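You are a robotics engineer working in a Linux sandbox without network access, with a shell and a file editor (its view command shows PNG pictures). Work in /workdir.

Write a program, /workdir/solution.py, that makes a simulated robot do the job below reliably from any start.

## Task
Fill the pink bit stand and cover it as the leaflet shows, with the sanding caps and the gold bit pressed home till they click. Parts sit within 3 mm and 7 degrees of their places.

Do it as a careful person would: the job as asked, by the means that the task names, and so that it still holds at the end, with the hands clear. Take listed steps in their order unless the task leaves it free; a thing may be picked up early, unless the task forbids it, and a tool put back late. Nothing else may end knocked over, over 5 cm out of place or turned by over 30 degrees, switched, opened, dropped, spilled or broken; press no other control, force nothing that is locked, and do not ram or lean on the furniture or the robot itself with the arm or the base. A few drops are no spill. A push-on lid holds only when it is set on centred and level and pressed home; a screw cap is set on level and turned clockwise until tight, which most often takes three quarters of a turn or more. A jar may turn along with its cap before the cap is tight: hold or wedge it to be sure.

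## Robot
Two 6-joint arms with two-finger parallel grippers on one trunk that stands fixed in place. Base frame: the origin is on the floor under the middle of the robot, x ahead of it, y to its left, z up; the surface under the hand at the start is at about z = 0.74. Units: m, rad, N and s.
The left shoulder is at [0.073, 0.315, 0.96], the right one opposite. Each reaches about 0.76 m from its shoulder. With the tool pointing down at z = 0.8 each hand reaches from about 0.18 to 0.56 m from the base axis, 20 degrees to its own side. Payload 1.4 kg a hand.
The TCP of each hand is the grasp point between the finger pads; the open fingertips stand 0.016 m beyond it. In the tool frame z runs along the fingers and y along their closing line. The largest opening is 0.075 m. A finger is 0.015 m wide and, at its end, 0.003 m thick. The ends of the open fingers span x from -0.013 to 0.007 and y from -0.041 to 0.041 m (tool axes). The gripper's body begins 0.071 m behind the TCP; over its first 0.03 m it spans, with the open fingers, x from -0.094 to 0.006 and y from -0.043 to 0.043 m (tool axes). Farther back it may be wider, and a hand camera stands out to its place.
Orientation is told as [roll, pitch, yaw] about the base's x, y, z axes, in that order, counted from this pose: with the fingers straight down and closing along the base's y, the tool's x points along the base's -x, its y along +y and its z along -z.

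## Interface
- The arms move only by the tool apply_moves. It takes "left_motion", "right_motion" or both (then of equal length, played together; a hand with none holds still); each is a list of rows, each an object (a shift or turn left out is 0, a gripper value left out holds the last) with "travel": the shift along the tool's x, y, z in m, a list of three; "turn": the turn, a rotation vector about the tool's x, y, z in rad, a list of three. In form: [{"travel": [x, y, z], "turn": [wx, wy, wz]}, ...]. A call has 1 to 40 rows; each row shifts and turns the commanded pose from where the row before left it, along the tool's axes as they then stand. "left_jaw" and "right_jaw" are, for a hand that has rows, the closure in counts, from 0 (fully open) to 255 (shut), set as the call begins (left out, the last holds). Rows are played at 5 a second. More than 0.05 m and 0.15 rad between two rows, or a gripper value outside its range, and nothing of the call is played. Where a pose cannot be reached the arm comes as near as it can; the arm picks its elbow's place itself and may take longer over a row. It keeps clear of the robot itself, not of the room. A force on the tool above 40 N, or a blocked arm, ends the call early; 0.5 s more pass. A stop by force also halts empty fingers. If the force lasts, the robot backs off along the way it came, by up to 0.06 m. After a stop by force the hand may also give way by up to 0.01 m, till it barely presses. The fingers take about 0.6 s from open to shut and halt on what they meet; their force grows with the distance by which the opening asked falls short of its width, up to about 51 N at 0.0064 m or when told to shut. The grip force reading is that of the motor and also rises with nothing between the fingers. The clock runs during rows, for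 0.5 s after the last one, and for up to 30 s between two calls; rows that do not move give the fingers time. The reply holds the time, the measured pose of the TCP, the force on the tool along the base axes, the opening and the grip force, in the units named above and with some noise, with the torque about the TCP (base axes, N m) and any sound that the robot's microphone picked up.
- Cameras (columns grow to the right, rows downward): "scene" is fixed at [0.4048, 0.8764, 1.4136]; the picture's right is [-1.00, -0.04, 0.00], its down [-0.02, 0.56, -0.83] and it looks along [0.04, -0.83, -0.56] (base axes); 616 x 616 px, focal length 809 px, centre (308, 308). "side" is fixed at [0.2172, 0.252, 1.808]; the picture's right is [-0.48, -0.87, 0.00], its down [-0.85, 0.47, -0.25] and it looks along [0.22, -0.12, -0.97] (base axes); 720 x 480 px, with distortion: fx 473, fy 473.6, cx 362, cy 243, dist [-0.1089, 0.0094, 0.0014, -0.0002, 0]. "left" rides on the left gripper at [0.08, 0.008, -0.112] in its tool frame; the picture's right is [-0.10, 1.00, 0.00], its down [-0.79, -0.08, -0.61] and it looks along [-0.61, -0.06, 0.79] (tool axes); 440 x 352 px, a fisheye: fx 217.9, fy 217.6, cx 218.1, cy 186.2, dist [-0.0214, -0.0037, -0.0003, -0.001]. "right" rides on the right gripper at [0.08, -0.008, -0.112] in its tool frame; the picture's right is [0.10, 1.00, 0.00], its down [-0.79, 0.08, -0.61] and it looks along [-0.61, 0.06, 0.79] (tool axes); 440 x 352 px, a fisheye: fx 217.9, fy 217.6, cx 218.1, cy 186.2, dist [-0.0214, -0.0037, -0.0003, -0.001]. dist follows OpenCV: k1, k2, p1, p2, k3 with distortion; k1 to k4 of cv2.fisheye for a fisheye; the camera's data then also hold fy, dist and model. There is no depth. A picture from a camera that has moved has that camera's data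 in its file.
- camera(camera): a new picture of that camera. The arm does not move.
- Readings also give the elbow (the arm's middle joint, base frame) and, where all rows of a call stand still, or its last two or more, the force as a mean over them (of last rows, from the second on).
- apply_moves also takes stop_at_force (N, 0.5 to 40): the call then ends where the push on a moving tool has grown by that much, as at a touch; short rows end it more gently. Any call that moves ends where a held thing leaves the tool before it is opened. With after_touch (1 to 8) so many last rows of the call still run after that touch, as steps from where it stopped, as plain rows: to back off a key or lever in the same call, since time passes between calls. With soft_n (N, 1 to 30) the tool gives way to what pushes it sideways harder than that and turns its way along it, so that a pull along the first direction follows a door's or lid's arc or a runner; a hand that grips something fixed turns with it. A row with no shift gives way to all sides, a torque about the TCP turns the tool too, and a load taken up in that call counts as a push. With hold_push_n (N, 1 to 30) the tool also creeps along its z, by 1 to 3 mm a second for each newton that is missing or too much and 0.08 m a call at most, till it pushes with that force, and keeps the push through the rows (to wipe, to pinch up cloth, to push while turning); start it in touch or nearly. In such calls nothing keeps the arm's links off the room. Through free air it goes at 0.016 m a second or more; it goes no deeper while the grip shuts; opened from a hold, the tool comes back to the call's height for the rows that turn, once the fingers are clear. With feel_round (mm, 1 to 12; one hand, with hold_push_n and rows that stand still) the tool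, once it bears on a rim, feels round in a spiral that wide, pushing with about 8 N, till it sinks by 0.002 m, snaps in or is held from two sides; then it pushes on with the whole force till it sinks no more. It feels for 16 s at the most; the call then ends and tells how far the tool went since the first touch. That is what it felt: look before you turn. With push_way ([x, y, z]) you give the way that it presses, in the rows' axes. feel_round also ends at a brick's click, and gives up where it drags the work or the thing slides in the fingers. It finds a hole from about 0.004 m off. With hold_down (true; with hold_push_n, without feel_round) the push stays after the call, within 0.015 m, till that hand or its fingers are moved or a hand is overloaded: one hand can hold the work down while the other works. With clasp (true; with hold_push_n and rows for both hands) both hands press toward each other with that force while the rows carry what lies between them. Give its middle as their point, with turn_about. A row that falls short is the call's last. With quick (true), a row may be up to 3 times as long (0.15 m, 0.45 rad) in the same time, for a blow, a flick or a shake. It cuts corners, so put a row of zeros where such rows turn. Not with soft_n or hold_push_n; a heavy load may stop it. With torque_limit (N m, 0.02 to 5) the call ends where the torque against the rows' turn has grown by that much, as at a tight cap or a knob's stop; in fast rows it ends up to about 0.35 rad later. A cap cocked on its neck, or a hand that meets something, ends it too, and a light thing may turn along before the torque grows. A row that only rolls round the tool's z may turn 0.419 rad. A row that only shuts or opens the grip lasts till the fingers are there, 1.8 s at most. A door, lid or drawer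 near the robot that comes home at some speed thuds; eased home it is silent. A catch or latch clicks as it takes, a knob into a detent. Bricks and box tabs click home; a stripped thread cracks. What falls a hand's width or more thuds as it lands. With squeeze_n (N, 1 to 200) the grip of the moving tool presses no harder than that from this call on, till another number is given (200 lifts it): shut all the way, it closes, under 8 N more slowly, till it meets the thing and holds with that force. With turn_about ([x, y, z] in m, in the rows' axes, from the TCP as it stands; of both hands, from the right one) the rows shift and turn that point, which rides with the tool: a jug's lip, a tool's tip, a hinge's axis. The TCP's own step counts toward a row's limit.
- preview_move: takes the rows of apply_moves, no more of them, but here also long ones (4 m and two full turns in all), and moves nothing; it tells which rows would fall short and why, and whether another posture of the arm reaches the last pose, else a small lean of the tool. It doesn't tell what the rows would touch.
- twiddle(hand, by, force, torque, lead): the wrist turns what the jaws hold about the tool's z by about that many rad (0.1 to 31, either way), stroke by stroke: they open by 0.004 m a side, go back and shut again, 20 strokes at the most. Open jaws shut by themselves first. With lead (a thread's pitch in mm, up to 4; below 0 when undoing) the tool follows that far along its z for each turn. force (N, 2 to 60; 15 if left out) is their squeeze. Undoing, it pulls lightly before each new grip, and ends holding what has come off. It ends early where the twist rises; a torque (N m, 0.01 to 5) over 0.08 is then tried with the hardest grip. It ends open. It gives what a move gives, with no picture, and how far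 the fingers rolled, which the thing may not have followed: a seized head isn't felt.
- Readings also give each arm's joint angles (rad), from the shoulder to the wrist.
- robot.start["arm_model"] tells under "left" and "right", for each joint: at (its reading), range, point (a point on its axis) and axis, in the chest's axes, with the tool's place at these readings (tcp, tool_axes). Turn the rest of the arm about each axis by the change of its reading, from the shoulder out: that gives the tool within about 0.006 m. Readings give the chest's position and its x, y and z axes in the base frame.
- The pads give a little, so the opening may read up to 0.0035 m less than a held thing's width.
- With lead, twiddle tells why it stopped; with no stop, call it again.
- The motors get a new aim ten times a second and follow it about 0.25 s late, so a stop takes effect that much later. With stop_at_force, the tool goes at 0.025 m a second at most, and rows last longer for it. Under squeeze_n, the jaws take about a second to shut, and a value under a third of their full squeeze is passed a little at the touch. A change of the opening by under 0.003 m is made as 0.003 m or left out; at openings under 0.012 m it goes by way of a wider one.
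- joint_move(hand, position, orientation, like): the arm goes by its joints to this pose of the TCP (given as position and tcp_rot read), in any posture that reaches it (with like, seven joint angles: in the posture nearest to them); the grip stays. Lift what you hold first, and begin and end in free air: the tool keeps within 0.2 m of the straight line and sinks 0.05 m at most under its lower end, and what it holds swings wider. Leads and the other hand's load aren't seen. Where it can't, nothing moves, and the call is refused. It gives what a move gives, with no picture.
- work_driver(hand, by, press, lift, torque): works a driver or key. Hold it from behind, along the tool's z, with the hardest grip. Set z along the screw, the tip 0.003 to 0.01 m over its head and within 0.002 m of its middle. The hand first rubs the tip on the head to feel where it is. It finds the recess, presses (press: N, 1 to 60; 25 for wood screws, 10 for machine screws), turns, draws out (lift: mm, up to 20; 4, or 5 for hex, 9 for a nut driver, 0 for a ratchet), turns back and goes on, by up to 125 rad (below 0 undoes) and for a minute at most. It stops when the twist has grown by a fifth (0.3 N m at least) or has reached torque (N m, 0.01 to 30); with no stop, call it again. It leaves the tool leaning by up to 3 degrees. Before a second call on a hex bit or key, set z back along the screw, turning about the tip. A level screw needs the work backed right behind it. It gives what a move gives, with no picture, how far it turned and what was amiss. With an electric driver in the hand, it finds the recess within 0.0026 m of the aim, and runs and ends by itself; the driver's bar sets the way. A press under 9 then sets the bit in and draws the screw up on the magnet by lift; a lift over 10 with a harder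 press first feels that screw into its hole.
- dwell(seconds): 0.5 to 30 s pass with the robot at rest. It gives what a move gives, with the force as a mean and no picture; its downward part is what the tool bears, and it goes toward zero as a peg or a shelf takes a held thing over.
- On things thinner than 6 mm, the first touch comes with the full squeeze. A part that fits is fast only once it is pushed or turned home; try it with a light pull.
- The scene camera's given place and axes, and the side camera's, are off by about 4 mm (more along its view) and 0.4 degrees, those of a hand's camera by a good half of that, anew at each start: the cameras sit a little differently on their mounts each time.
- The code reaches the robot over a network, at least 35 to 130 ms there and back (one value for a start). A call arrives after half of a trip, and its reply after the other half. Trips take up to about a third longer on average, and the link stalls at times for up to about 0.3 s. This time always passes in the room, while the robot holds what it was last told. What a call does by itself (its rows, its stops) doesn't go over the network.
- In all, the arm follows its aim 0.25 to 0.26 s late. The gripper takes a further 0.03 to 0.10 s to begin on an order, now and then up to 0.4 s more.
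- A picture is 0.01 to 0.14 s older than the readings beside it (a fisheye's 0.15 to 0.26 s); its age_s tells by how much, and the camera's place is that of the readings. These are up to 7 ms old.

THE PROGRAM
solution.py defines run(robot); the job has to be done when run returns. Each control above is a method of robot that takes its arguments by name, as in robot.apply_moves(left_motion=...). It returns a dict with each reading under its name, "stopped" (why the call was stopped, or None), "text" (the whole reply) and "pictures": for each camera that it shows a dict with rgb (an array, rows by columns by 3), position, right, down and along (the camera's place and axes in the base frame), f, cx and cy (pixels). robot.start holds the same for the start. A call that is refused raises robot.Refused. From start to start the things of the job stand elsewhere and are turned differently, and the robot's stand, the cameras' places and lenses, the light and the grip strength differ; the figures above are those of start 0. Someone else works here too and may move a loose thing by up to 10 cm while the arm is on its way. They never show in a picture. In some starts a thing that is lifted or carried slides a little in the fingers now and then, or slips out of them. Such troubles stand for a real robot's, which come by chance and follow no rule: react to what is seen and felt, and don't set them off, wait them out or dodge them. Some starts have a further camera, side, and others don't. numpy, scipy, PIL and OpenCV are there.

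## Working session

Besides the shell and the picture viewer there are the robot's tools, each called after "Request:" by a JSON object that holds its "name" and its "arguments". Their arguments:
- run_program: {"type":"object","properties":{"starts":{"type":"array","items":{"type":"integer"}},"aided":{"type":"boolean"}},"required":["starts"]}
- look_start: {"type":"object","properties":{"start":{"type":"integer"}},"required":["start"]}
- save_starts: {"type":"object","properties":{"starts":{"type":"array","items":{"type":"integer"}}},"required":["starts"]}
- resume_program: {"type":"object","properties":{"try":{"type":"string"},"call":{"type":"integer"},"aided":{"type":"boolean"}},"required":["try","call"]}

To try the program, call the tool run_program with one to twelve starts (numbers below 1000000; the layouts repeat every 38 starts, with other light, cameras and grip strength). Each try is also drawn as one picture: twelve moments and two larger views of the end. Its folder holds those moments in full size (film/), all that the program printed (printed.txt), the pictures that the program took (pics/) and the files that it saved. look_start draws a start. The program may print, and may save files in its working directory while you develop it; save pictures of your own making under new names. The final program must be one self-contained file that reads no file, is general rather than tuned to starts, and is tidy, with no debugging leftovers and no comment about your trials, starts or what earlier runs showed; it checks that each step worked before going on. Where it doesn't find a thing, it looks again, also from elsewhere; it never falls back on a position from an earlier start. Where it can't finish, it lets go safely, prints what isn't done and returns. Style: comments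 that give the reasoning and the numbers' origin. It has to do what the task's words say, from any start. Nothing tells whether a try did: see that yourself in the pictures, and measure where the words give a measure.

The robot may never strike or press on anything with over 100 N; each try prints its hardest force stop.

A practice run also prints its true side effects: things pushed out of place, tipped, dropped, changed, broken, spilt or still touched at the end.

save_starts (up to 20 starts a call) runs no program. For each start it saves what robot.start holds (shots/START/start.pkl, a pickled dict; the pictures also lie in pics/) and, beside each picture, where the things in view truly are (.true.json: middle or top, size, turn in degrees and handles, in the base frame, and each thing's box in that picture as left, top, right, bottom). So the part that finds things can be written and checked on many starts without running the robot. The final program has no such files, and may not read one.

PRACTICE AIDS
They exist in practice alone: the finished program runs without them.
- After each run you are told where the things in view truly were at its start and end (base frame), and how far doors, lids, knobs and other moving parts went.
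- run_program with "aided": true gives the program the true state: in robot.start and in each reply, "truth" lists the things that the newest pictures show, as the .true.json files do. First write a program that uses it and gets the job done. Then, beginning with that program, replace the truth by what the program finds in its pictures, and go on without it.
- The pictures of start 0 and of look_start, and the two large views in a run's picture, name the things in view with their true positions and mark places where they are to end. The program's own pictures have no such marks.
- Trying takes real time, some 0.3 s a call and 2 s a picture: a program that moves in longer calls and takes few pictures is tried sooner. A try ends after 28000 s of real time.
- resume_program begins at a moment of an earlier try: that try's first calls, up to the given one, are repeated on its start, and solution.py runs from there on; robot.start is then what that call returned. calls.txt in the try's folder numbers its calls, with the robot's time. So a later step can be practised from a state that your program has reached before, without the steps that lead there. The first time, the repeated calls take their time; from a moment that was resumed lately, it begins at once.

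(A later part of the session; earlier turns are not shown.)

```bash
cd /workdir; ls; wc -l src/*.py; ls runs | tail -20
```

```text
__pycache__
big1.py
big2.py
big3.py
big4.py
build.py
cache_fit1.pkl
cache_fit10.pkl
cache_fit14.pkl
cache_fit18.pkl
cache_fit2.pkl
cache_fit23.pkl
cache_fit25.pkl
cache_fit3.pkl
cache_fit31.pkl
cache_fit37.pkl
cache_fit4.pkl
cache_fit5.pkl
cache_fit6.pkl
cache_fit8.pkl
cache_pk1.pkl
cache_pk2.pkl
cache_pk3.pkl
cache_pk4.pkl
cal1.py
cal10.py
cal2.py
cal3.py
cal4.py
cal5.py
cal6.py
cal7.py
cal8.py
cal9.py
cal_0.pkl
cal_38.pkl
cal_76.pkl
cal_all.pkl
cal_arm.pkl
cal_e.pkl
cal_f.pkl
col1.py
colors0.py
common.py
crop.py
d3.sh
det1.py
det2.py
det3.py
dev.py
dev2.py
devkit.py
devrig.py
dv.py
dv2.py
dv3.py
exp_a.py
exp_b.py
exp_c.py
exp_d.py
feas.py
fing.py
fing2.py
fing3.py
fing4.py
ga1.py
ga2.py
geo1.py
geo2.py
h_plan_grid.bak
hard1.py
ho1.py
hp1.py
hp2.py
hp3.py
kin.py
lv.py
mont.py
mos.py
mos2.py
o1.txt
o2.txt
ov1.py
own_left.pkl
own_right.pkl
pics
pin1.py
pin2.py
plan1.py
plan2.py
prev.pkl
prof.py
reach1.py
reach2.py
rep1.py
runs
shots
solution.py
src
start0
stat1.py
stat2.py
stuck1.py
sv.py
t_phys.py
tscene.py
view
views_left.pkl
   254 src/a_base.py
   159 src/b_arm.py
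   291 src/c_marks.py
   163 src/d_track.py
   100 src/e_room.py
   211 src/f_rig.py
   324 src/g_parts.py
   236 src/h_plan.py
    88 src/i_gauge.py
   249 src/j_scene.py
   459 src/k_job.py
  2534 total
020_start13
020_start14
020_start2
021_start13
021_start14
021_start2
022_start13
022_start14
022_start2
023_start13
023_start14
023_start2
024_start2
025_start2
026_start14
026_start2
026_start51
027_start2
027_start5
027_start51
```

```bash
cd /workdir/src; cat a_base.py b_arm.py
```

```text
import copy

import cv2
import numpy as np
from scipy import ndimage
from scipy.optimize import linear_sum_assignment

MM = 0.001
DEG = np.pi / 180
TABLE = 0.74                       # height of the table top; the world frame is tied to it
EX, EY, UP = np.eye(3)
HANDS = ("left", "right")
OTHER = {"left": "right", "right": "left"}
DOWN_POSE = np.diag([-1.0, 1.0, -1.0])   # tool axes when roll, pitch and yaw read zero
RANDOM = np.random.default_rng(0)


# ---------------------------------------------------------------- geometry

def unit(v):
    v = np.asarray(v, float)
    return v / np.maximum(np.linalg.norm(v, axis=-1, keepdims=True), 1e-12)


def norm(v):
    return np.linalg.norm(v, axis=-1)


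def cross(a, b):
    """np.cross without its overhead, which dominates on arrays as small as these."""
    a, b = np.asarray(a, float), np.asarray(b, float)
    return a[..., [1, 2, 0]] * b[..., [2, 0, 1]] - a[..., [2, 0, 1]] * b[..., [1, 2, 0]]


def rot(v):
    return cv2.Rodrigues(np.array(v, float))[0]


def rotvec(R):
    v = 0.5 * np.array([R[2, 1] - R[1, 2], R[0, 2] - R[2, 0], R[1, 0] - R[0, 1]])
    s, c = np.sqrt(v @ v), 0.5 * (R[0, 0] + R[1, 1] + R[2, 2] - 1)
    if c < -0.99:
        return cv2.Rodrigues(np.ascontiguousarray(R))[0].ravel()
    return v * (np.arctan2(s, c) / s) if s > 1e-12 else v


def angle(a, b):
    return np.arctan2(norm(cross(a, b)), np.sum(np.multiply(a, b), -1))


def turn_onto(a, b):
    """The least rotation that takes direction a to direction b."""
    return rot(unit(cross(a, b)) * angle(a, b))


def across(axis):
    """Two unit vectors square to an axis and to each other."""
    u = unit(cross(axis, EX if abs(axis[0]) < 0.8 else EY))
    return u, cross(axis, u)


def frame(R=None, p=(0, 0, 0)):
    M = np.eye(4)
    if R is not None:
        M[:3, :3] = R
    M[:3, 3] = p
    return M


def flat_frame(x, y, yaw):
    """Frame of a thing that stands on the table."""
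    return frame(rot(UP * yaw), (x, y, TABLE))


def inverse(M):
    return frame(M[:3, :3].T, -M[:3, :3].T @ M[:3, 3])


def carry(M, points):
    return np.asarray(points, float) @ M[:3, :3].T + M[:3, 3]


def shifted(M, d):
    return frame(M[:3, :3], M[:3, 3] + d)


def nudge(v):
    """Small motion from six numbers: shift, then rotation vector."""
    return frame(rot(v[3:]), v[:3])


def twist(M):
    """The six numbers of a small motion."""
    return np.r_[M[:3, 3], rotvec(M[:3, :3])]


def blend(A, B, t):
    turn = rotvec(A[:3, :3].T @ B[:3, :3])
    return frame(A[:3, :3] @ rot(turn * t), A[:3, 3] + (B[:3, 3] - A[:3, 3]) * t)


def gap(A, B):
    """Distance and angle between two poses."""
    return norm(A[:3, 3] - B[:3, 3]), norm(rotvec(A[:3, :3].T @ B[:3, :3]))


def circle(n):
    a = (np.arange(n) + 0.5) * 2 * np.pi / n
    return np.stack([np.cos(a), np.sin(a), 0 * a], 1)


def grid(xs, ys, z):
    return np.stack(np.broadcast_arrays(np.asarray(xs)[:, None], np.asarray(ys)[None, :], z), -1)


class Box:
    """A box given by two corners in a frame of its own."""

    def __init__(self, low, high, colour=None, M=np.eye(4)):
        self.low, self.high = np.array(low, float), np.array(high, float)
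        self.colour, self.M = colour, M

    def at(self, M):
        return Box(self.low, self.high, self.colour, M @ self.M)

    def local(self, points):
        return (points - self.M[:3, 3]) @ self.M[:3, :3]

    def corners(self):
        pick = np.array([[i, j, k] for i in (0, 1) for j in (0, 1) for k in (0, 1)])
        return carry(self.M, np.where(pick, self.high, self.low))

    def distance(self, points):
        """Signed distance, negative inside."""
        p = self.local(points)
        d = np.maximum(self.low - p, p - self.high)
        return norm(np.maximum(d, 0)) + np.minimum(d.max(-1), 0)

    def entry(self, eye, points):
        """Where the sight lines to the points enter the box (1 = at the point), inf if never."""
        o = self.local(eye)
        d = self.local(points) - o
        d = np.where(np.abs(d) < 1e-9, 1e-9, d)
        a, b = (self.low - o) / d, (self.high - o) / d
        near, far = np.minimum(a, b).max(-1), np.maximum(a, b).min(-1)
        return np.where((near < far) & (far > 0), near, np.inf)


# ---------------------------------------------------------------- pictures

WOOD = np.array([165.0, 135.0, 102.0])   # every picture is balanced to show the table like this
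FISHEYE_RIM = 1.03                       # radius of the lit part of a hand's picture, in focal lengths


class View:
    """One picture with its lens, its corrected pose and the pixels that show the room."""

    def __init__(self, camera, picture):
        self.camera = camera
        self.raw = picture["rgb"]
        self.rgb = self.raw.astype(np.float32)
        self.focal = np.array([picture["f"], picture.get("fy", picture["f"])], float)
        self.centre = np.array([picture["cx"], picture["cy"]], float)
        self.model, self.dist = picture.get("model"), picture.get("dist")
        axes = np.array([picture["right"], picture["down"], picture["along"]], float).T
        u, _, vt = np.linalg.svd(axes)
        self.told = frame(u @ vt, picture["position"])
        self.pose = self.told
        self.free = np.zeros(self.raw.shape[:2], np.uint8)
        self.free[2:-2, 2:-2] = 1
        if self.model == "fisheye":        # its picture is round, and black in the corners
            v, u = np.indices(self.free.shape)
            self.free[np.hypot(u - self.centre[0], v - self.centre[1]) > FISHEYE_RIM * self.focal[0]] = 0
        self.marks = []                    # the landmarks that gave its pose
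        self.shared = {}                   # images derived from it, made when first needed

    @property
    def eye(self):
        return self.pose[:3, 3]

    def seen_from(self, M):
        """The same picture, with its pose given in the frame M."""
        view = copy.copy(self)
        view.pose = inverse(M) @ self.pose
        return view

    def lens(self, c):
        """Pixels of points given in the camera's frame."""
        if self.model == "fisheye":
            r = np.maximum(np.hypot(c[..., 0], c[..., 1]), 1e-9)
            t = np.minimum(np.arctan2(r, c[..., 2]), 1.6)
            t2, k = t * t, self.dist
            xy = c[..., :2] * (t * (1 + t2 * (k[0] + t2 * (k[1] + t2 * (k[2] + t2 * k[3])))) / r)[..., None]
        else:
            xy = c[..., :2] / np.maximum(c[..., 2:], 1e-3)
        return xy * self.focal + self.centre

    def project(self, points):
        return self.lens((points - self.eye) @ self.pose[:3, :3])

    def rays(self, uv):
        """Unit sight lines of pixels, in the world's axes."""
        xy = (np.asarray(uv, float) - self.centre) / self.focal
        if self.model != "fisheye":
            c = unit(np.concatenate([xy, np.ones_like(xy[..., :1])], -1))
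        else:
            bent = np.maximum(norm(xy), 1e-9)
            t, k = bent, self.dist
            for _ in range(5):
                t2 = np.minimum(t * t, 2.5)
                t = bent / (1 + t2 * (k[0] + t2 * (k[1] + t2 * (k[2] + t2 * k[3]))))
            c = np.concatenate([xy * (np.sin(t) / bent)[..., None], np.cos(t)[..., None]], -1)
        return c @ self.pose[:3, :3].T

    def scale(self, points):
        """Pixels per metre at these points."""
        return self.focal[0] / norm(points - self.eye)

    def read(self, uv, image=None, how=cv2.INTER_LINEAR):
        """Values of the picture (or of an image of its size) at pixel positions of any shape."""
        image = self.rgb if image is None else image
        flat = np.asarray(uv, np.float32).reshape(-1, 2)
        n, width = len(flat), min(max(len(flat), 1), 4096)      # remap takes no longer rows
        padded = np.zeros((max(-(-n // width), 1) * width, 2), np.float32)
        padded[:n] = flat
        out = cv2.remap(image, padded.reshape(-1, width, 2), None, how)
        return out.reshape((-1,) + image.shape[2:])[:n].reshape(np.shape(uv)[:-1] + image.shape[2:])

    def shows(self, uv):
        return self.read(uv, self.free, cv2.INTER_NEAREST) > 0

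    def without(self, clouds, margin):
        """The same picture, less the convex hulls of some point clouds widened by some pixels."""
        view = copy.copy(self)
        view.free = self.free.copy()
        for points in clouds:
            c = (points - self.eye) @ self.pose[:3, :3]
            uv = self.lens(c[c[:, 2] > 0.1 * norm(c)])
            if len(uv) >= 3:
                hull = cv2.convexHull(np.round(np.clip(uv, -3000, 3000)).astype(np.int32))
                cv2.fillConvexPoly(view.free, hull, 0)
                if margin:
                    cv2.polylines(view.free, [hull], True, 0, 2 * margin)
        return view

    def balance(self, last_gain):
        """Take out colour cast and exposure, with the bare wood as the reference."""
        uv = self.project(grid(np.arange(0.24, 0.66, 0.006), np.arange(-0.5, 0.55, 0.006), TABLE))
        c = self.read(uv[self.shows(uv)])
        wood = c[(c[:, 0] > 1.02 * c[:, 1]) & (c[:, 0] < 1.45 * c[:, 1]) & (c[:, 1] > 1.1 * c[:, 2])
                 & (c[:, 0] > 60) & (c[:, 0] < 250)]
        gain = WOOD / np.median(wood, 0) if len(wood) > 200 else last_gain
        self.rgb = self.raw.astype(np.float32) * gain.astype(np.float32)
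        return gain
from a_base import *


# ---------------------------------------------------------------- the arms
# Lengths and ranges are those of robot.start["arm_model"]. Both arms are built alike: a turn about
# the upright, three pitch joints, a yaw joint and a roll, whose axis passes 44 mm beside the TCP.

SHOULDER = {"left": np.array([0.06, 0.3, 0.96]), "right": np.array([0.06, -0.3, 0.96])}
UPPER_ARM, FOREARM, FOREARM_RISE, WRIST, HAND, HAND_OFFSET = 0.264, 0.245, 0.06, 0.074, 0.1663, 0.044
JOINT_AXES = (2, 1, 1, 1, 2, 0)
ELBOW_KINK = np.arctan2(FOREARM_RISE, FOREARM)
LOW_LIMIT = np.array([-2.0, -1.536, ELBOW_KINK + 0.2 - np.pi / 2, -1.536, -1.536, -2.06])
HIGH_LIMIT = np.array([2.0, 2.06, 1.48, 1.536, 1.536, 2.06])


def spin(axis, angles):
    """Frames turned about one of their own axes, for an array of angles."""
    M = np.zeros(np.shape(angles) + (4, 4))
    a, b = (axis + 1) % 3, (axis + 2) % 3
    M[..., axis, axis] = M[..., 3, 3] = 1
    M[..., a, a] = M[..., b, b] = np.cos(angles)
    M[..., b, a] = np.sin(angles)
    M[..., a, b] = -M[..., b, a]
    return M


def twist_slopes(M, point):
    """Shift of a point and turn (world axes) for each of the six small motions of frame M."""
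    R = M[:3, :3]
    return np.block([[R, cross(R.T, point - M[:3, 3]).T], [np.zeros((3, 3)), R]])


class Arm:
    """Kinematics of one arm, as its motors read it and as it truly is. The difference is a small
    motion ahead of each joint, one at the TCP and one at the camera's mount."""

    def __init__(self, hand):
        self.shoulder = SHOULDER[hand]
        steps = (self.shoulder, (0.02, 0, 0), (0, 0, UPPER_ARM), (FOREARM, 0, FOREARM_RISE), (WRIST, 0, 0), (0, 0, 0))
        self.links = [frame(None, p) for p in steps] + [frame(rot(EY * np.pi / 2), (HAND, 0, -HAND_OFFSET))]
        self.mount = np.eye(4)             # the camera in the tool's frame, as it is given
        self.set_errors(np.zeros(48))

    def set_errors(self, x):
        small = [nudge(v) for v in x.reshape(8, 6)]
        self.true_links = [link @ e for link, e in zip(self.links, small)]
        self.true_mount = self.mount @ small[7]

    def chain(self, q, links):
        """The frames ahead of the six joints, then the tool's. q may hold many postures."""
        frames = [links[0]]
        for i, axis in enumerate(JOINT_AXES):
            frames.append(frames[-1] @ spin(axis, q[..., i]) @ links[i + 1])
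        return frames

    def read_pose(self, q):
        return self.chain(q, self.links)[-1]

    def pose(self, q):
        return self.chain(q, self.true_links)[-1]

    def jacobian(self, q, point):
        frames = self.chain(q, self.true_links)
        return np.stack([twist_slopes(M, point)[:, 3 + axis] for M, axis in zip(frames, JOINT_AXES)], 1)

    def read_angles(self, M):
        """The posture (elbow up) in which the motors read the pose M."""
        x, z = M[..., :3, 0], M[..., :3, 2]
        w = M[..., :3, 3] - HAND * z - HAND_OFFSET * x - self.shoulder
        base = np.arctan2(w[..., 1], w[..., 0])
        R = spin(2, -base)[..., :3, :3] @ M[..., :3, :3]
        pitch = np.arctan2(-R[..., 2, 2], R[..., 0, 2])
        yaw = np.arcsin(np.clip(R[..., 1, 2], -1, 1))
        R = (spin(2, -yaw) @ spin(1, -pitch))[..., :3, :3] @ R
        roll = np.arctan2(R[..., 1, 0], -R[..., 2, 0])
        out = np.hypot(w[..., 0], w[..., 1]) - 0.02 - WRIST * np.cos(pitch)
        up = w[..., 2] + WRIST * np.sin(pitch)
        fore = np.hypot(FOREARM, FOREARM_RISE)
        bend = np.arccos(np.clip((out * out + up * up - UPPER_ARM ** 2 - fore ** 2) / (2 * UPPER_ARM * fore), -1, 1))
        lean = np.arctan2(out, up) - np.arctan2(fore * np.sin(bend), UPPER_ARM + fore * np.cos(bend))
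        elbow = bend + ELBOW_KINK - np.pi / 2
        return np.stack([base, lean, elbow, pitch - lean - elbow, yaw, roll], -1)

    def angles(self, M, passes=4):
        """The posture in which the tool truly has the pose M; each pass gains a digit."""
        q = self.read_angles(M)
        for _ in range(passes):
            q = self.read_angles(self.read_pose(q) @ np.linalg.inv(self.pose(q)) @ M)
        return q


def leeway(q):
    """Least distance of a posture from the joints' limits; negative if it is out of reach."""
    return np.minimum(q - LOW_LIMIT, HIGH_LIMIT - q).min(-1)


def reading_pose(reply, hand):
    roll, pitch, yaw = reply[hand + "_tcp_rot"]
    return frame(rot(UP * yaw) @ rot(EY * pitch) @ rot(EX * roll) @ DOWN_POSE, reply[hand + "_position"])


# ---------------------------------------------------------------- the shape of a hand
# From the robot's data and from pictures that one hand took of the other. A finger is a wedge:
# straight on the camera's side, flaring on the other, and thicker toward its root.

TIP, FINGER_EDGE, WIDE_OPEN = 0.016, 0.0065, 0.075
FINGER_Z = np.array([-0.071, -0.052, -0.046, -0.033, -0.012, 0.004, TIP])
FINGER_FLARE = np.array([-0.094, -0.094, -0.072, -0.050, -0.030, -0.016, -0.003])
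FINGER_THICK = np.array([0.030, 0.027, 0.023, 0.0165, 0.0075, 0.0046, 0.0025])
HAND_BOXES = [Box((-0.094, -0.050, -0.100), (0.007, 0.050, -0.062)),      # body
              Box((-0.076, -0.032, -0.200), (-0.012, 0.032, -0.100)),     # motor and roll joint
              Box((-0.012, -0.010, -0.130), (0.070, 0.010, -0.112)),      # camera's boom
              Box((0.070, -0.020, -0.137), (0.102, 0.020, -0.103))]       # camera
# A rougher cover of the same, to keep the two arms apart: x, y, z and radius.
HAND_BALLS = np.array([(-3, 0, 0, 20), (-15, 0, -28, 35), (-15, 25, -70, 42), (-15, -25, -70, 42), (-70, 25, -72, 42),
                       (-70, -25, -72, 42), (-44, 0, -125, 48), (-44, 0, -170, 50), (30, 0, -121, 25),
                       (86, 0, -120, 31)]) * MM


def within_pad(p):
    """How far points (tool frame) lie inside the fingers' side view; 0.7 is the cosine of the flare."""
    x, z = p[..., 0], p[..., 2]
    return np.minimum(np.minimum(FINGER_EDGE - x, TIP - z), 0.7 * (x - np.interp(z, FINGER_Z, FINGER_FLARE)))


def finger_distance(p, opening):
    """Signed distance of points (tool frame) from the nearer finger."""
    y, z = np.abs(p[..., 1]) - opening / 2, p[..., 2]
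    a = np.maximum(-within_pad(p), FINGER_Z[0] - z)
    b = np.maximum(-y, 0.95 * (y - np.interp(z, FINGER_Z, FINGER_THICK)))
    return np.hypot(np.maximum(a, 0), np.maximum(b, 0)) + np.minimum(np.maximum(a, b), 0)


def hand_distance(p, opening):
    d = finger_distance(p, opening)
    behind = p[..., 2] < -0.02
    d[behind] = np.min([d[behind]] + [box.distance(p[behind]) for box in HAND_BOXES], 0)
    return d


def shut_hand():
    """Points on the edges of a shut hand, dense at the fingertips, and how each moves as it opens."""
    rows = []
    for z in (TIP, 0.012, 0.007, 0.001, -0.005, -0.012, -0.022, -0.033, -0.046, -0.052):
        flare, thick = np.interp(z, FINGER_Z, FINGER_FLARE), np.interp(z, FINGER_Z, FINGER_THICK)
        rows += [(x, side * y, z, side / 2) for x in np.linspace(flare, FINGER_EDGE, 3)
                 for y in (0, thick) for side in (-1, 1)]
    for box in HAND_BOXES:
        xs, ys, zs = np.linspace(box.low, box.high, 3).T
        rows += [(x, y, z, 0) for x in xs for y in ys for z in zs]
    rows = np.array(rows)
    return rows[:, :3], rows[:, 3:] * EY


SHUT_HAND, HAND_SPREAD = shut_hand()


def hand_points(opening):
    return SHUT_HAND + np.asarray(opening)[..., None, None] * HAND_SPREAD
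```

```bash
cd /workdir/src; cat c_marks.py d_track.py
```

```text
from b_arm import *


# ---------------------------------------------------------------- the landmarks
# Sizes are measured from pictures, in frames under the middle of each block, plate or cover.

STAND_TOP = 20 * MM
STAND_BOXES = [Box((-0.1035, -0.0423, 0), (0.152, 0.0423, 0.0077), "stand"),
               Box((-0.094, -0.0335, 0), (0.094, 0.0335, 0.019), "stand")]       # under its chamfer
CUP = np.array([0.125, 0, 0.050])            # middle of the cup's rim
CUP_BOX = Box((0.110, -0.015, 0), (0.140, 0.015, 0.050), "stand")
STAND_COLOUR = np.array([120.0, 88.0, 96.0])
# The leaflet's plan: for each bit its hole (mm), and the radius and colour of the ring round it.
RINGS = {"orange": (-75, 16, 7.6, (180, 96, 58)), "blue": (-45, 16, 7.6, (61, 74, 139)),
         "green": (-15, 16, 7.6, (70, 112, 73)), "yellow": (15, 16, 7.6, (180, 153, 73)),
         "pink": (45, 16, 7.6, (183, 113, 141)), "white": (75, 16, 7.6, (189, 178, 181)),
         "small mandrel": (-60, -16, 6.1, (102, 67, 57)), "medium mandrel": (-30, -16, 7.3, (102, 67, 57)),
         "large mandrel": (0, -16, 8.7, (102, 67, 57)), "purple": (30, -16, 7.6, (86, 53, 107)),
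         "red": (60, -16, 7.6, (137, 50, 54))}
HOLES = {name: np.array([x * MM, y * MM, STAND_TOP]) for name, (x, y, _, _) in RINGS.items()}

TRAY_TOP = 20 * MM
LEDGE = 6 * MM
TRAY_BOXES = [Box((-0.0858, -0.0668, 0), (0.0662, 0.0668, 0.0055), "tray"),
              Box((-0.049, -0.0666, 0), (0.049, 0.0666, 0.0206), "tray")]
TRAY_COLOUR = np.array([68.0, 77.0, 84.0])
TRAY_HOLES = grid(np.arange(-1, 2) * 0.032, np.arange(-1.5, 2) * 0.032, TRAY_TOP).reshape(-1, 3)
HOLE_DEPTH = 14 * MM                       # in both

PLATE_BOX = Box((-0.075, -0.105, 0), (0.075, 0.105, 0.006), "tray")
HOLDER = np.array([0.050, 0.061, 0.006])     # where the handpiece's foot stands on the plate
HOLDER_BOX = Box(HOLDER - (0.015, 0.015, 0), HOLDER + (0.015, 0.015, 0.032), "tray")

COVER_BOX = Box((-0.097, -0.036, 0), (0.097, 0.036, 0.059))
KNOB_BOX = Box((-0.009, -0.009, 0.059), (0.009, 0.009, 0.075))
COVER_RIMS = [(0.0955, 0.0346, 0.0015), (0.0952, 0.0344, 0.0575)]      # the purple frames' centre lines
PURPLE = unit([0.5, -1, 0.5])              # colour weights that see those, and neither wood nor plate
LIGHT = unit(np.ones(3))                   # colour weights that see brightness


def tint(colour, against):
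    """Weights that see a colour but give zero for another one in any light or shade."""
    b = unit(against)
    return unit(colour - (colour @ b) * b)


class Edges:
    """Points on the edges of a thing: place, tangent, outward direction, the colour weights under
    which the picture gets darker on the way out, and the number of the edge that each is on."""

    def __init__(self, point, tangent, outward, weight, group=0):
        self.point = np.reshape(point, (-1, 3))
        self.tangent, self.outward, self.weight = (
            np.broadcast_to(a, self.point.shape) for a in (tangent, outward, weight))
        self.group = np.broadcast_to(group, len(self.point))

    def fields(self):
        return self.point, self.tangent, self.outward, self.weight, self.group

    def only(self, keep):
        return Edges(*(a[keep] for a in self.fields()))

    @staticmethod
    def join(many):
        *fields, _ = (np.concatenate(a) for a in zip(*(e.fields() for e in many)))
        first = np.cumsum([0] + [e.group.max(initial=0) + 1 for e in many])
        return Edges(*fields, np.concatenate([e.group + n for e, n in zip(many, first)]))

    def in_picture(self, view):
        """Pixel positions and outward unit normals."""
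        uv = view.project(self.point)
        t = unit(view.project(self.point + MM * self.tangent) - uv)
        n = np.stack([t[:, 1], -t[:, 0]], 1)
        out = view.project(self.point + MM * self.outward) - uv
        return uv, n * np.where(np.sum(n * out, 1) < 0, -1, 1)[:, None]


def ring_edges(centre, radius, weight, n=14):
    c = circle(n)
    return Edges(centre + radius * c, cross(UP, c), c, weight)


def outline(boxes, eye, weight, feet=True, step=5 * MM):
    """Edges along which boxes (in their common frame, as is the eye) stand out against the table."""
    found = []
    for box in boxes:
        for a, b in ((0, 1), (1, 0)):
            for side, bound in ((-1, box.low), (1, box.high)):
                facing = (eye[a] - bound[a]) * side > 0
                if facing and not feet:
                    continue
                p = np.zeros((int((box.high[b] - box.low[b]) / step), 3))
                p[:, a], p[:, 2] = bound[a], box.low[2] if facing else box.high[2]
                p[:, b] = np.linspace(box.low[b] + 3 * MM, box.high[b] - 3 * MM, len(p))
                found.append(Edges(p, np.eye(3)[b], side * np.eye(3)[a], weight))
    edges = Edges.join(found)
    beside = edges.point + 1.5 * MM * edges.outward
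    return edges.only(np.all([box.entry(eye, beside) == np.inf for box in boxes], 0))


def stand_edges(eye):
    rings = Edges.join([ring_edges(HOLES[name], r * MM, tint(np.array(c, float), STAND_COLOUR))
                        for name, (_, _, r, c) in RINGS.items()])
    # The polished sides mirror the table, so only top edges serve.
    rim = outline(STAND_BOXES, eye, -tint(WOOD, STAND_COLOUR), feet=False, step=8 * MM)
    edges = Edges.join([rings, rim])
    return edges.only(CUP_BOX.entry(eye, edges.point) == np.inf)


def tray_edges(eye):
    holes = [ring_edges(hole, 2.7 * MM, -LIGHT, 6) for hole in TRAY_HOLES]
    return Edges.join(holes + [outline(TRAY_BOXES, eye, -tint(WOOD, TRAY_COLOUR))])


def plate_edges(eye):
    return outline([PLATE_BOX], eye, -tint(WOOD, TRAY_COLOUR), step=6 * MM)


def cover_edges(eye):
    """Both sides of each bar of the two frames; the clear walls hide none of them."""
    bars = []
    for x, y, z in COVER_RIMS:
        corners = np.array([(x, y, z), (-x, y, z), (-x, -y, z), (x, -y, z)])
        for a, b in zip(corners, np.roll(corners, 1, 0)):
            p = a + np.linspace(0.06, 0.94, int(norm(b - a) / 0.012) + 2)[:, None] * (b - a)
            sideways = unit(cross(b - a, p - eye))
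            bars += [Edges(p + side * 2.1 * MM * sideways, unit(b - a), side * sideways, PURPLE) for side in (-1, 1)]
    return Edges.join(bars)


def finger_edges():
    """Outline of the wide open fingers (tool frame), as the hand's own camera sees it. The corners
    (mm; y from the pad outward) are a mean over pictures with many different mounts."""
    inner = [(-8.5, 0, 10), (-15.5, 0.3, 4), (-22.7, 0.7, -4), (-29.2, 1, -12), (-37.4, 1.5, -22), (-46.7, 2, -33)]
    outer = [(6.2, 3.1, 12), (6.3, 4.6, 4), (6.3, 6, -4), (6.3, 7.3, -12), (6.4, 12.2, -24), (6.4, 18.8, -40)]
    tip = [(4.9, 0.6, 16.3), (4.9, 1, 16.3)]
    edges = []
    for side in (-1, 1):
        for corners, outward in ((inner, -EY), (outer, EY), (tip, UP)):
            p = (np.array(corners) * MM + EY * WIDE_OPEN / 2) * (1, side, 1)
            edges += [Edges(p[:-1] + t * np.diff(p, axis=0), unit(np.diff(p, axis=0)), outward * (1, side, 1), -LIGHT)
                      for t in (1 / 6, 1 / 2, 5 / 6)]
    return Edges(*Edges.join(edges).fields()[:4])        # one outline: all of it blurs alike


def edge_strengths(view, uv, normal, weight, offsets):
    """Fall of the weighted colour, per pixel, at offsets along the normals."""
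    along = np.stack([-normal[:, 1], normal[:, 0]], 1)
    step = offsets[1] - offsets[0]
    pad = int(np.ceil(2.4 / step))
    u = offsets[0] + step * np.arange(-pad, len(offsets) + pad)
    line = uv[:, None] + u[None, :, None] * normal[:, None]
    colours = sum(view.read(line + k * along[:, None]) for k in (-0.8, 0, 0.8)) / 3
    profile = np.einsum("nuc,nc->nu", colours, weight)
    x = step * np.arange(-pad, pad + 1)
    kernel = -x * np.exp(-x * x / (2 * 0.8 ** 2))
    kernel /= np.sum(-x * kernel)
    return np.lib.stride_tricks.sliding_window_view(profile, len(x), 1) @ kernel


def strongest(strength, offsets):
    """Place and height of each row's peak, and whether it lies inside the row."""
    i = strength.argmax(1)
    inside = (i > 0) & (i < len(offsets) - 1)
    i = np.clip(i, 1, len(offsets) - 2)
    a, b, c = (strength[np.arange(len(i)), i + k] for k in (-1, 0, 1))
    fine = np.clip(0.5 * (a - c) / np.minimum(a - 2 * b + c, -1e-6), -1, 1)
    return offsets[i] + fine * (offsets[1] - offsets[0]), b, inside


def find_edges(view, edges, reach):
    """Where the edges really show, within reach pixels: (which, pixel, normal, trust)."""
    uv, normal = edges.in_picture(view)
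    offsets = np.arange(-reach, reach + 0.1, 0.5)
    place, height, inside = strongest(edge_strengths(view, uv, normal, edges.weight, offsets), offsets)
    uv = uv + place[:, None] * normal
    ok = inside & (height > 1.5) & view.shows(uv + 2 * normal) & view.shows(uv - 2 * normal)
    return ok, uv[ok], normal[ok], np.minimum(height[ok] / 6, 1)


def pixel_slopes(view, points, normal):
    """Change of the pixel along each normal for each of the six small motions of the points' frame."""
    uv = view.project(points)
    g = np.stack([np.sum((view.project(points + 1e-4 * e) - uv) * normal, 1) / 1e-4 for e in np.eye(3)], 1)
    return np.hstack([g, cross(points, g)])


def best_shift(view, edges, reach):
    """The shift in the picture, up to reach pixels, that puts most of the edges on real ones, and
    its votes."""
    if "slopes" not in view.shared:
        soft = cv2.GaussianBlur(view.rgb, (0, 0), 1.3)
        view.shared["slopes"] = np.concatenate([cv2.Sobel(soft, -1, 1, 0), cv2.Sobel(soft, -1, 0, 1)], 2) / 8
    pad = 2 * reach
    slopes = cv2.copyMakeBorder(view.shared["slopes"] * view.free[..., None], *[pad] * 4, cv2.BORDER_CONSTANT)
    uv, normal = edges.in_picture(view)
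    weight = -(normal[:, :, None] * edges.weight[:, None, :]).reshape(-1, 6).astype(np.float32)
    votes = np.zeros((pad + 1, pad + 1), np.float32)
    for (u, v), w in zip(np.round(uv).astype(int) + reach, weight):
        patch = slopes[max(v, 0):v + pad + 1, max(u, 0):u + pad + 1]
        if patch.shape[:2] == votes.shape:
            votes += np.clip(patch @ w, -2, 4)
    return np.array(np.unravel_index(votes.argmax(), votes.shape)[::-1]) - reach, votes.max()


def register(view, edges, spread, first=np.zeros(6), reach=4):
    """Fit a body to its edges in one picture, whose pose is given in the body's frame. spread is the
    covariance of the body's six small motions, first a guess of them. Returns the motion, its new
    covariance and the number of edge points that agree."""
    # More unknowns take up what points have in common: blur and shadows move a whole edge by some
    # 0.5 px, and the errors of model and lens move the whole picture by some 0.15 px.
    groups = edges.group.max() + 1
    prior = np.diag(1 / np.array([1] * 6 + [0.15] * 2 + [0.5] * groups) ** 2)
    prior[:6, :6] = np.linalg.inv(spread)
    x = np.r_[first, np.zeros(2 + groups)]
    for width in (reach, max(reach / 2, 2.5), 2.5):
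        ok, uv, normal, trust = find_edges(view.seen_from(nudge(x[:6])), edges, width)
        points, member = edges.point[ok], np.eye(groups)[edges.group[ok]]
        for tolerance in np.geomspace(width / 2, max(width / 6, 0.8), 3):
            local = view.seen_from(nudge(x[:6]))
            J = np.hstack([pixel_slopes(local, points, normal), normal, member])
            miss = np.sum((uv - local.project(points)) * normal, 1)
            left = miss - J[:, 6:] @ x[6:]
            w = trust / (1 + (left / tolerance) ** 2) / (1 + (miss / (2 * tolerance)) ** 2) ** 2 / 0.6 ** 2
            H = prior + J.T @ (J * w[:, None])
            x += np.linalg.solve(H, J.T @ (w * left) - prior @ x)
    return nudge(x[:6]), np.linalg.inv(H)[:6, :6], np.sum(trust * (np.abs(miss) < 1.2))


def stand_likeness(c):
    """Of all large things only the stand has less green than both red and blue."""
    return (c[..., 2] > 0.97 * c[..., 1]) & (c[..., 0] > 1.15 * c[..., 1])


def tray_likeness(c):
    return (c[..., 2] > 1.05 * c[..., 0]) & (c[..., 1] > c[..., 0]) & (c[..., 1] < 130)


def filled(d):
    """Template of a footprint with a bare band round it, by the distance from its outline."""
    return (d < 0) * 1.0 - 0.5 * ((d > 0.008) & (d < 0.02))


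def find_shape(view, image, height, box, template, yaws, ys):
    """Best place for a box's outline in an image of votes, taken to lie at a height: (score, frame)."""
    step = 4 * MM
    xs, ys = np.arange(0.15, 0.8, step), np.arange(*ys, step)
    uv = view.project(grid(xs, ys, TABLE + height))
    votes = view.read(uv, image.astype(np.float32)) * view.shows(uv)
    cells = grid(np.arange(-42, 43) * step, np.arange(-42, 43) * step, 0)
    prism = Box(box.low - UP, box.high + UP)
    best = (-np.inf, None)
    for yaw in yaws:
        kernel = template(prism.distance(cells @ rot(UP * yaw))).astype(np.float32)
        score = cv2.filter2D(votes, -1, kernel / np.abs(kernel).sum(), borderType=cv2.BORDER_CONSTANT)
        i, j = np.unravel_index(score.argmax(), score.shape)
        if score[i, j] > best[0]:
            best = score[i, j], flat_frame(xs[i], ys[j], yaw)
    return best


def stand_guesses(view):
    """The footprint alone does not tell which end has the cup, so both ways are offered."""
    votes = 2.0 * stand_likeness(view.rgb) - 1
    score, M = find_shape(view, votes, 0.012, STAND_BOXES[0], filled, np.arange(0, 180, 3) * DEG, (-0.4, 0.35))
    middle = (STAND_BOXES[0].low[0] + STAND_BOXES[0].high[0]) / 2
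    return [M, M @ frame(rot(UP * np.pi), (2 * middle, 0, 0))] if score > 0.3 else []


def tray_guesses(view):
    """The tray stands square to the table, on the robot's left; the like plate on the right is not it."""
    votes = 2.0 * tray_likeness(view.rgb) - 1
    score, M = find_shape(view, votes, 0.012, TRAY_BOXES[0], filled, np.arange(-12, 13, 3) * DEG, (-0.05, 0.5))
    return [M] if score > 0.3 else []


def plate_guesses(view):
    """Part of the plate is seen through the cover, which makes it redder but leaves it dark."""
    c = view.rgb
    votes = 2.0 * ((c[..., 2] > 0.95 * c[..., 0]) & (c[..., 1] < 130)) - 1
    score, M = find_shape(view, votes, 0.006, PLATE_BOX, filled, np.arange(-24, 25, 3) * DEG, (-0.6, 0.0))
    return [M] if score > 0.3 else []


def cover_guesses(view):
    """The upper frame is the brighter and more often in sight; the cover may lean on the plate's edge."""
    purple = cv2.GaussianBlur(view.rgb @ PURPLE.astype(np.float32), (0, 0), 1)
    votes = np.clip(cv2.morphologyEx(purple, cv2.MORPH_TOPHAT, np.ones((7, 7))) / 10, 0, 1)
    score, M = find_shape(view, cv2.GaussianBlur(votes, (0, 0), 1.5), 0.062, COVER_BOX,
                          lambda d: (np.abs(d + MM) < 3 * MM) * 1.0, np.arange(0, 180, 3) * DEG, (-0.62, 0.35))
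    return [shifted(M, UP * 4 * MM)] if score > 0.15 else []
from c_marks import *


# ---------------------------------------------------------------- calibration on the job
# The motors' readings miss the fingertips by more than a hole is wide, and differently in each
# posture. So every picture of a hand is matched to the stand, the tray and the hand's own fingers,
# and one Kalman filter learns from that where the landmarks are and how each arm is truly built.

SLACK = 1.2e-3                     # rad of play in each joint ...
SLACK_TRAVEL = 0.15                # ... which is new after the joint has turned this far
LANDMARKS = {"tray": (tray_edges, tray_guesses), "stand": (stand_edges, stand_guesses),
             "plate": (plate_edges, plate_guesses), "cover": (cover_edges, cover_guesses)}
ON_TABLE = np.array([0, 0, 0.3 * MM, 2e-3, 2e-3, 0])      # a landmark lies flat, but for this
PROPPED = np.array([0, 0, 3 * MM, 0.06, 0.03, 0])         # the cover need not
IN_HAND = np.array([3 * MM, 3 * MM, 3 * MM, 0.03, 0.03, 0.03])      # how well a hand knows what it holds
SHOVED = np.array([0.01, 0.01, 0, 0, 0, 0.08])            # how well a footprint gives its place


class Tracker:
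    ARM = {"left": 0, "right": 54}        # 48 errors of the build, then the 6 joints' play
    BODY = {name: 108 + 6 * k for k, name in enumerate(LANDMARKS)}

    def __init__(self):
        self.arms = {hand: Arm(hand) for hand in HANDS}
        self.anchor = {}                  # for each landmark found, the frame its motion counts from
        # The sizes are those that the robot's description gives: millimetres and some degrees.
        build = np.tile([3 * MM] * 3 + [0.015] * 3, (8, 1))
        build[0] = 0.02
        build[range(6), 3 + np.array(JOINT_AXES)] = 0.05
        build[7] = [2.2 * MM] * 3 + [4e-3] * 3
        arm = np.r_[build.ravel(), [SLACK] * 6]
        self.P = np.diag(np.r_[arm, arm, np.zeros(6 * len(LANDMARKS))] ** 2)
        self.x = np.zeros(len(self.P))

    def body(self, name):
        i = self.BODY[name]
        return self.anchor[name] @ nudge(self.x[i:i + 6])

    def camera(self, hand, q):
        return self.arms[hand].pose(q) @ self.arms[hand].true_mount

    def apply(self, step):
        self.x += step
        for hand, i in self.ARM.items():
            errors = self.x[i:i + 48].reshape(8, 6).copy()
            errors[range(6), 3 + np.array(JOINT_AXES)] += self.x[i + 48:i + 54]
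            self.arms[hand].set_errors(errors)

    def joints_turned(self, hand, turns):
        at = self.ARM[hand] + 48 + np.arange(6)
        kept = np.exp(-np.abs(turns) / SLACK_TRAVEL)
        self.P[at] *= kept[:, None]
        self.P[:, at] *= kept
        self.P[at, at] += (1 - kept ** 2) * SLACK ** 2
        self.x[at] *= kept
        self.apply(0)

    def loosen(self, name, spread):
        at = self.BODY[name] + np.arange(6)
        self.P[at, at] += np.square(spread)

    def slopes(self, hand, q, name):
        """A landmark's frame (for None: the hand's own), and how it seems to move for the hand's
        camera with each unknown."""
        arm, i = self.arms[hand], self.ARM[hand]
        frames = arm.chain(q, arm.true_links)
        frames.append(frames[-1] @ arm.true_mount)
        M = self.body(name) if name else frames[6]
        G = np.zeros((6, len(self.x)))
        into = -np.kron(np.eye(2), M[:3, :3].T)
        for k in range(8) if name else [7]:
            G[:, i + 6 * k:i + 6 * k + 6] = into @ twist_slopes(frames[k], M[:3, 3])
        G[:, i + 48:i + 54] = G[:, i + 6 * np.arange(6) + 3 + np.array(JOINT_AXES)]
        if name:
            G[:, self.BODY[name]:self.BODY[name] + 6] = np.eye(6)
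        return M, G

    def match(self, view, hand, q, name):
        """Fit a landmark or the fingers: (agreeing edge points, those in view, surprise, the fit)."""
        M, G = self.slopes(hand, q, name)
        S = G @ self.P @ G.T
        view.pose = self.camera(hand, q)
        local = view.seen_from(M)
        edges = LANDMARKS[name][0](local.eye) if name else finger_edges()
        uv, normal = edges.in_picture(local)
        seen = local.shows(uv)
        if seen.sum() < 25:
            return 0, 0, 0, None
        J = pixel_slopes(local, edges.point[seen], normal[seen])
        doubt = np.sqrt(np.percentile(np.sum(J @ S * J, 1), 90))          # in pixels
        first = np.zeros(6)
        if doubt > 1.5:
            shift, _ = best_shift(local, edges, int(min(3.5 * doubt, 40)))
            first = np.linalg.solve(np.linalg.inv(S) + J.T @ J / 4, J.T @ normal[seen] @ shift / 4)
        motion, spread, agreeing = register(local, edges, S, first, np.clip(2 * doubt, 4, 9))
        surprise = twist(motion) @ np.linalg.solve(S, twist(motion))
        seen = local.shows(local.project(carry(motion, edges.point)))
        return agreeing, seen.sum(), surprise, (inverse(view.pose) @ M @ motion, spread)

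    def learn(self, hand, q, name, fit):
        """Move all unknowns so that the body lies before the camera as it was fitted."""
        seen, spread = fit
        for _ in range(2):
            M, G = self.slopes(hand, q, name)
            S = G @ self.P @ G.T
            gain = np.linalg.solve(S, G @ self.P).T
            self.apply(gain @ twist(inverse(M) @ self.camera(hand, q) @ seen))
        self.P -= gain @ (S - spread) @ gain.T
        self.P = (self.P + self.P.T) / 2

    def place(self, name, M, spread=None):
        """Start a landmark afresh at a guessed place."""
        at = self.BODY[name] + np.arange(6)
        self.anchor[name] = M
        self.x[at], self.P[at], self.P[:, at] = 0, 0, 0
        self.loosen(name, SHOVED + (PROPPED if name == "cover" else ON_TABLE) if spread is None else spread)

    def explanations(self, view, hand, q, name):
        """Copies of the filter, in growing order of what they suppose has happened."""
        if name in self.anchor:
            yield [copy.deepcopy(self)]
            trial = copy.deepcopy(self)                  # the arm is off more than usual, or a nudge
            at = self.ARM[hand] + 48 + np.arange(6)
            trial.P[at, at] += (5 * SLACK) ** 2
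            if name != "tray":
                trial.loosen(name, SHOVED / 4)
            yield [trial]
        view.pose = self.camera(hand, q)                 # not found yet, or carried off
        guesses = LANDMARKS[name][1](view)
        trials = [copy.deepcopy(self) for _ in guesses]
        for trial, M in zip(trials, guesses):
            trial.place(name, M)
        yield trials

    def follow(self, view, hand, q, name):
        """Learn from one landmark in one picture. Returns whether it showed."""
        for trials in self.explanations(view, hand, q, name):
            fits = [(*trial.match(view, hand, q, name), trial) for trial in trials]
            if not fits:
                break
            agreeing, seen, surprise, fit, trial = max(fits, key=lambda f: f[0])
            if seen < 25:
                break
            afresh = not np.array_equal(trial.anchor[name], self.anchor.get(name))
            # 22 is the 0.1 % point of chi-square with six degrees of freedom.
            if agreeing > max(0.5 * seen, 45 if afresh else 0) and surprise < 22:
                self.anchor, self.x, self.P = trial.anchor, trial.x, trial.P
                self.learn(hand, q, name, fit)
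                if afresh and name == "tray":
                    self.tie_world()
                return True
        return False

    def tie_world(self):
        """Let the world's frame be the tray's from now on, so that what has been found stays put
        while the arms are still being learnt."""
        at = self.BODY["tray"] + np.array([0, 1, 5])
        self.P -= self.P[:, at] @ np.linalg.solve(self.P[np.ix_(at, at)] + 1e-10 * np.eye(3), self.P[at])

    def see_fingers(self, view, hand, q):
        agreeing, seen, _, fit = self.match(view, hand, q, None)
        if agreeing > 0.6 * seen:
            self.learn(hand, q, None, fit)
```

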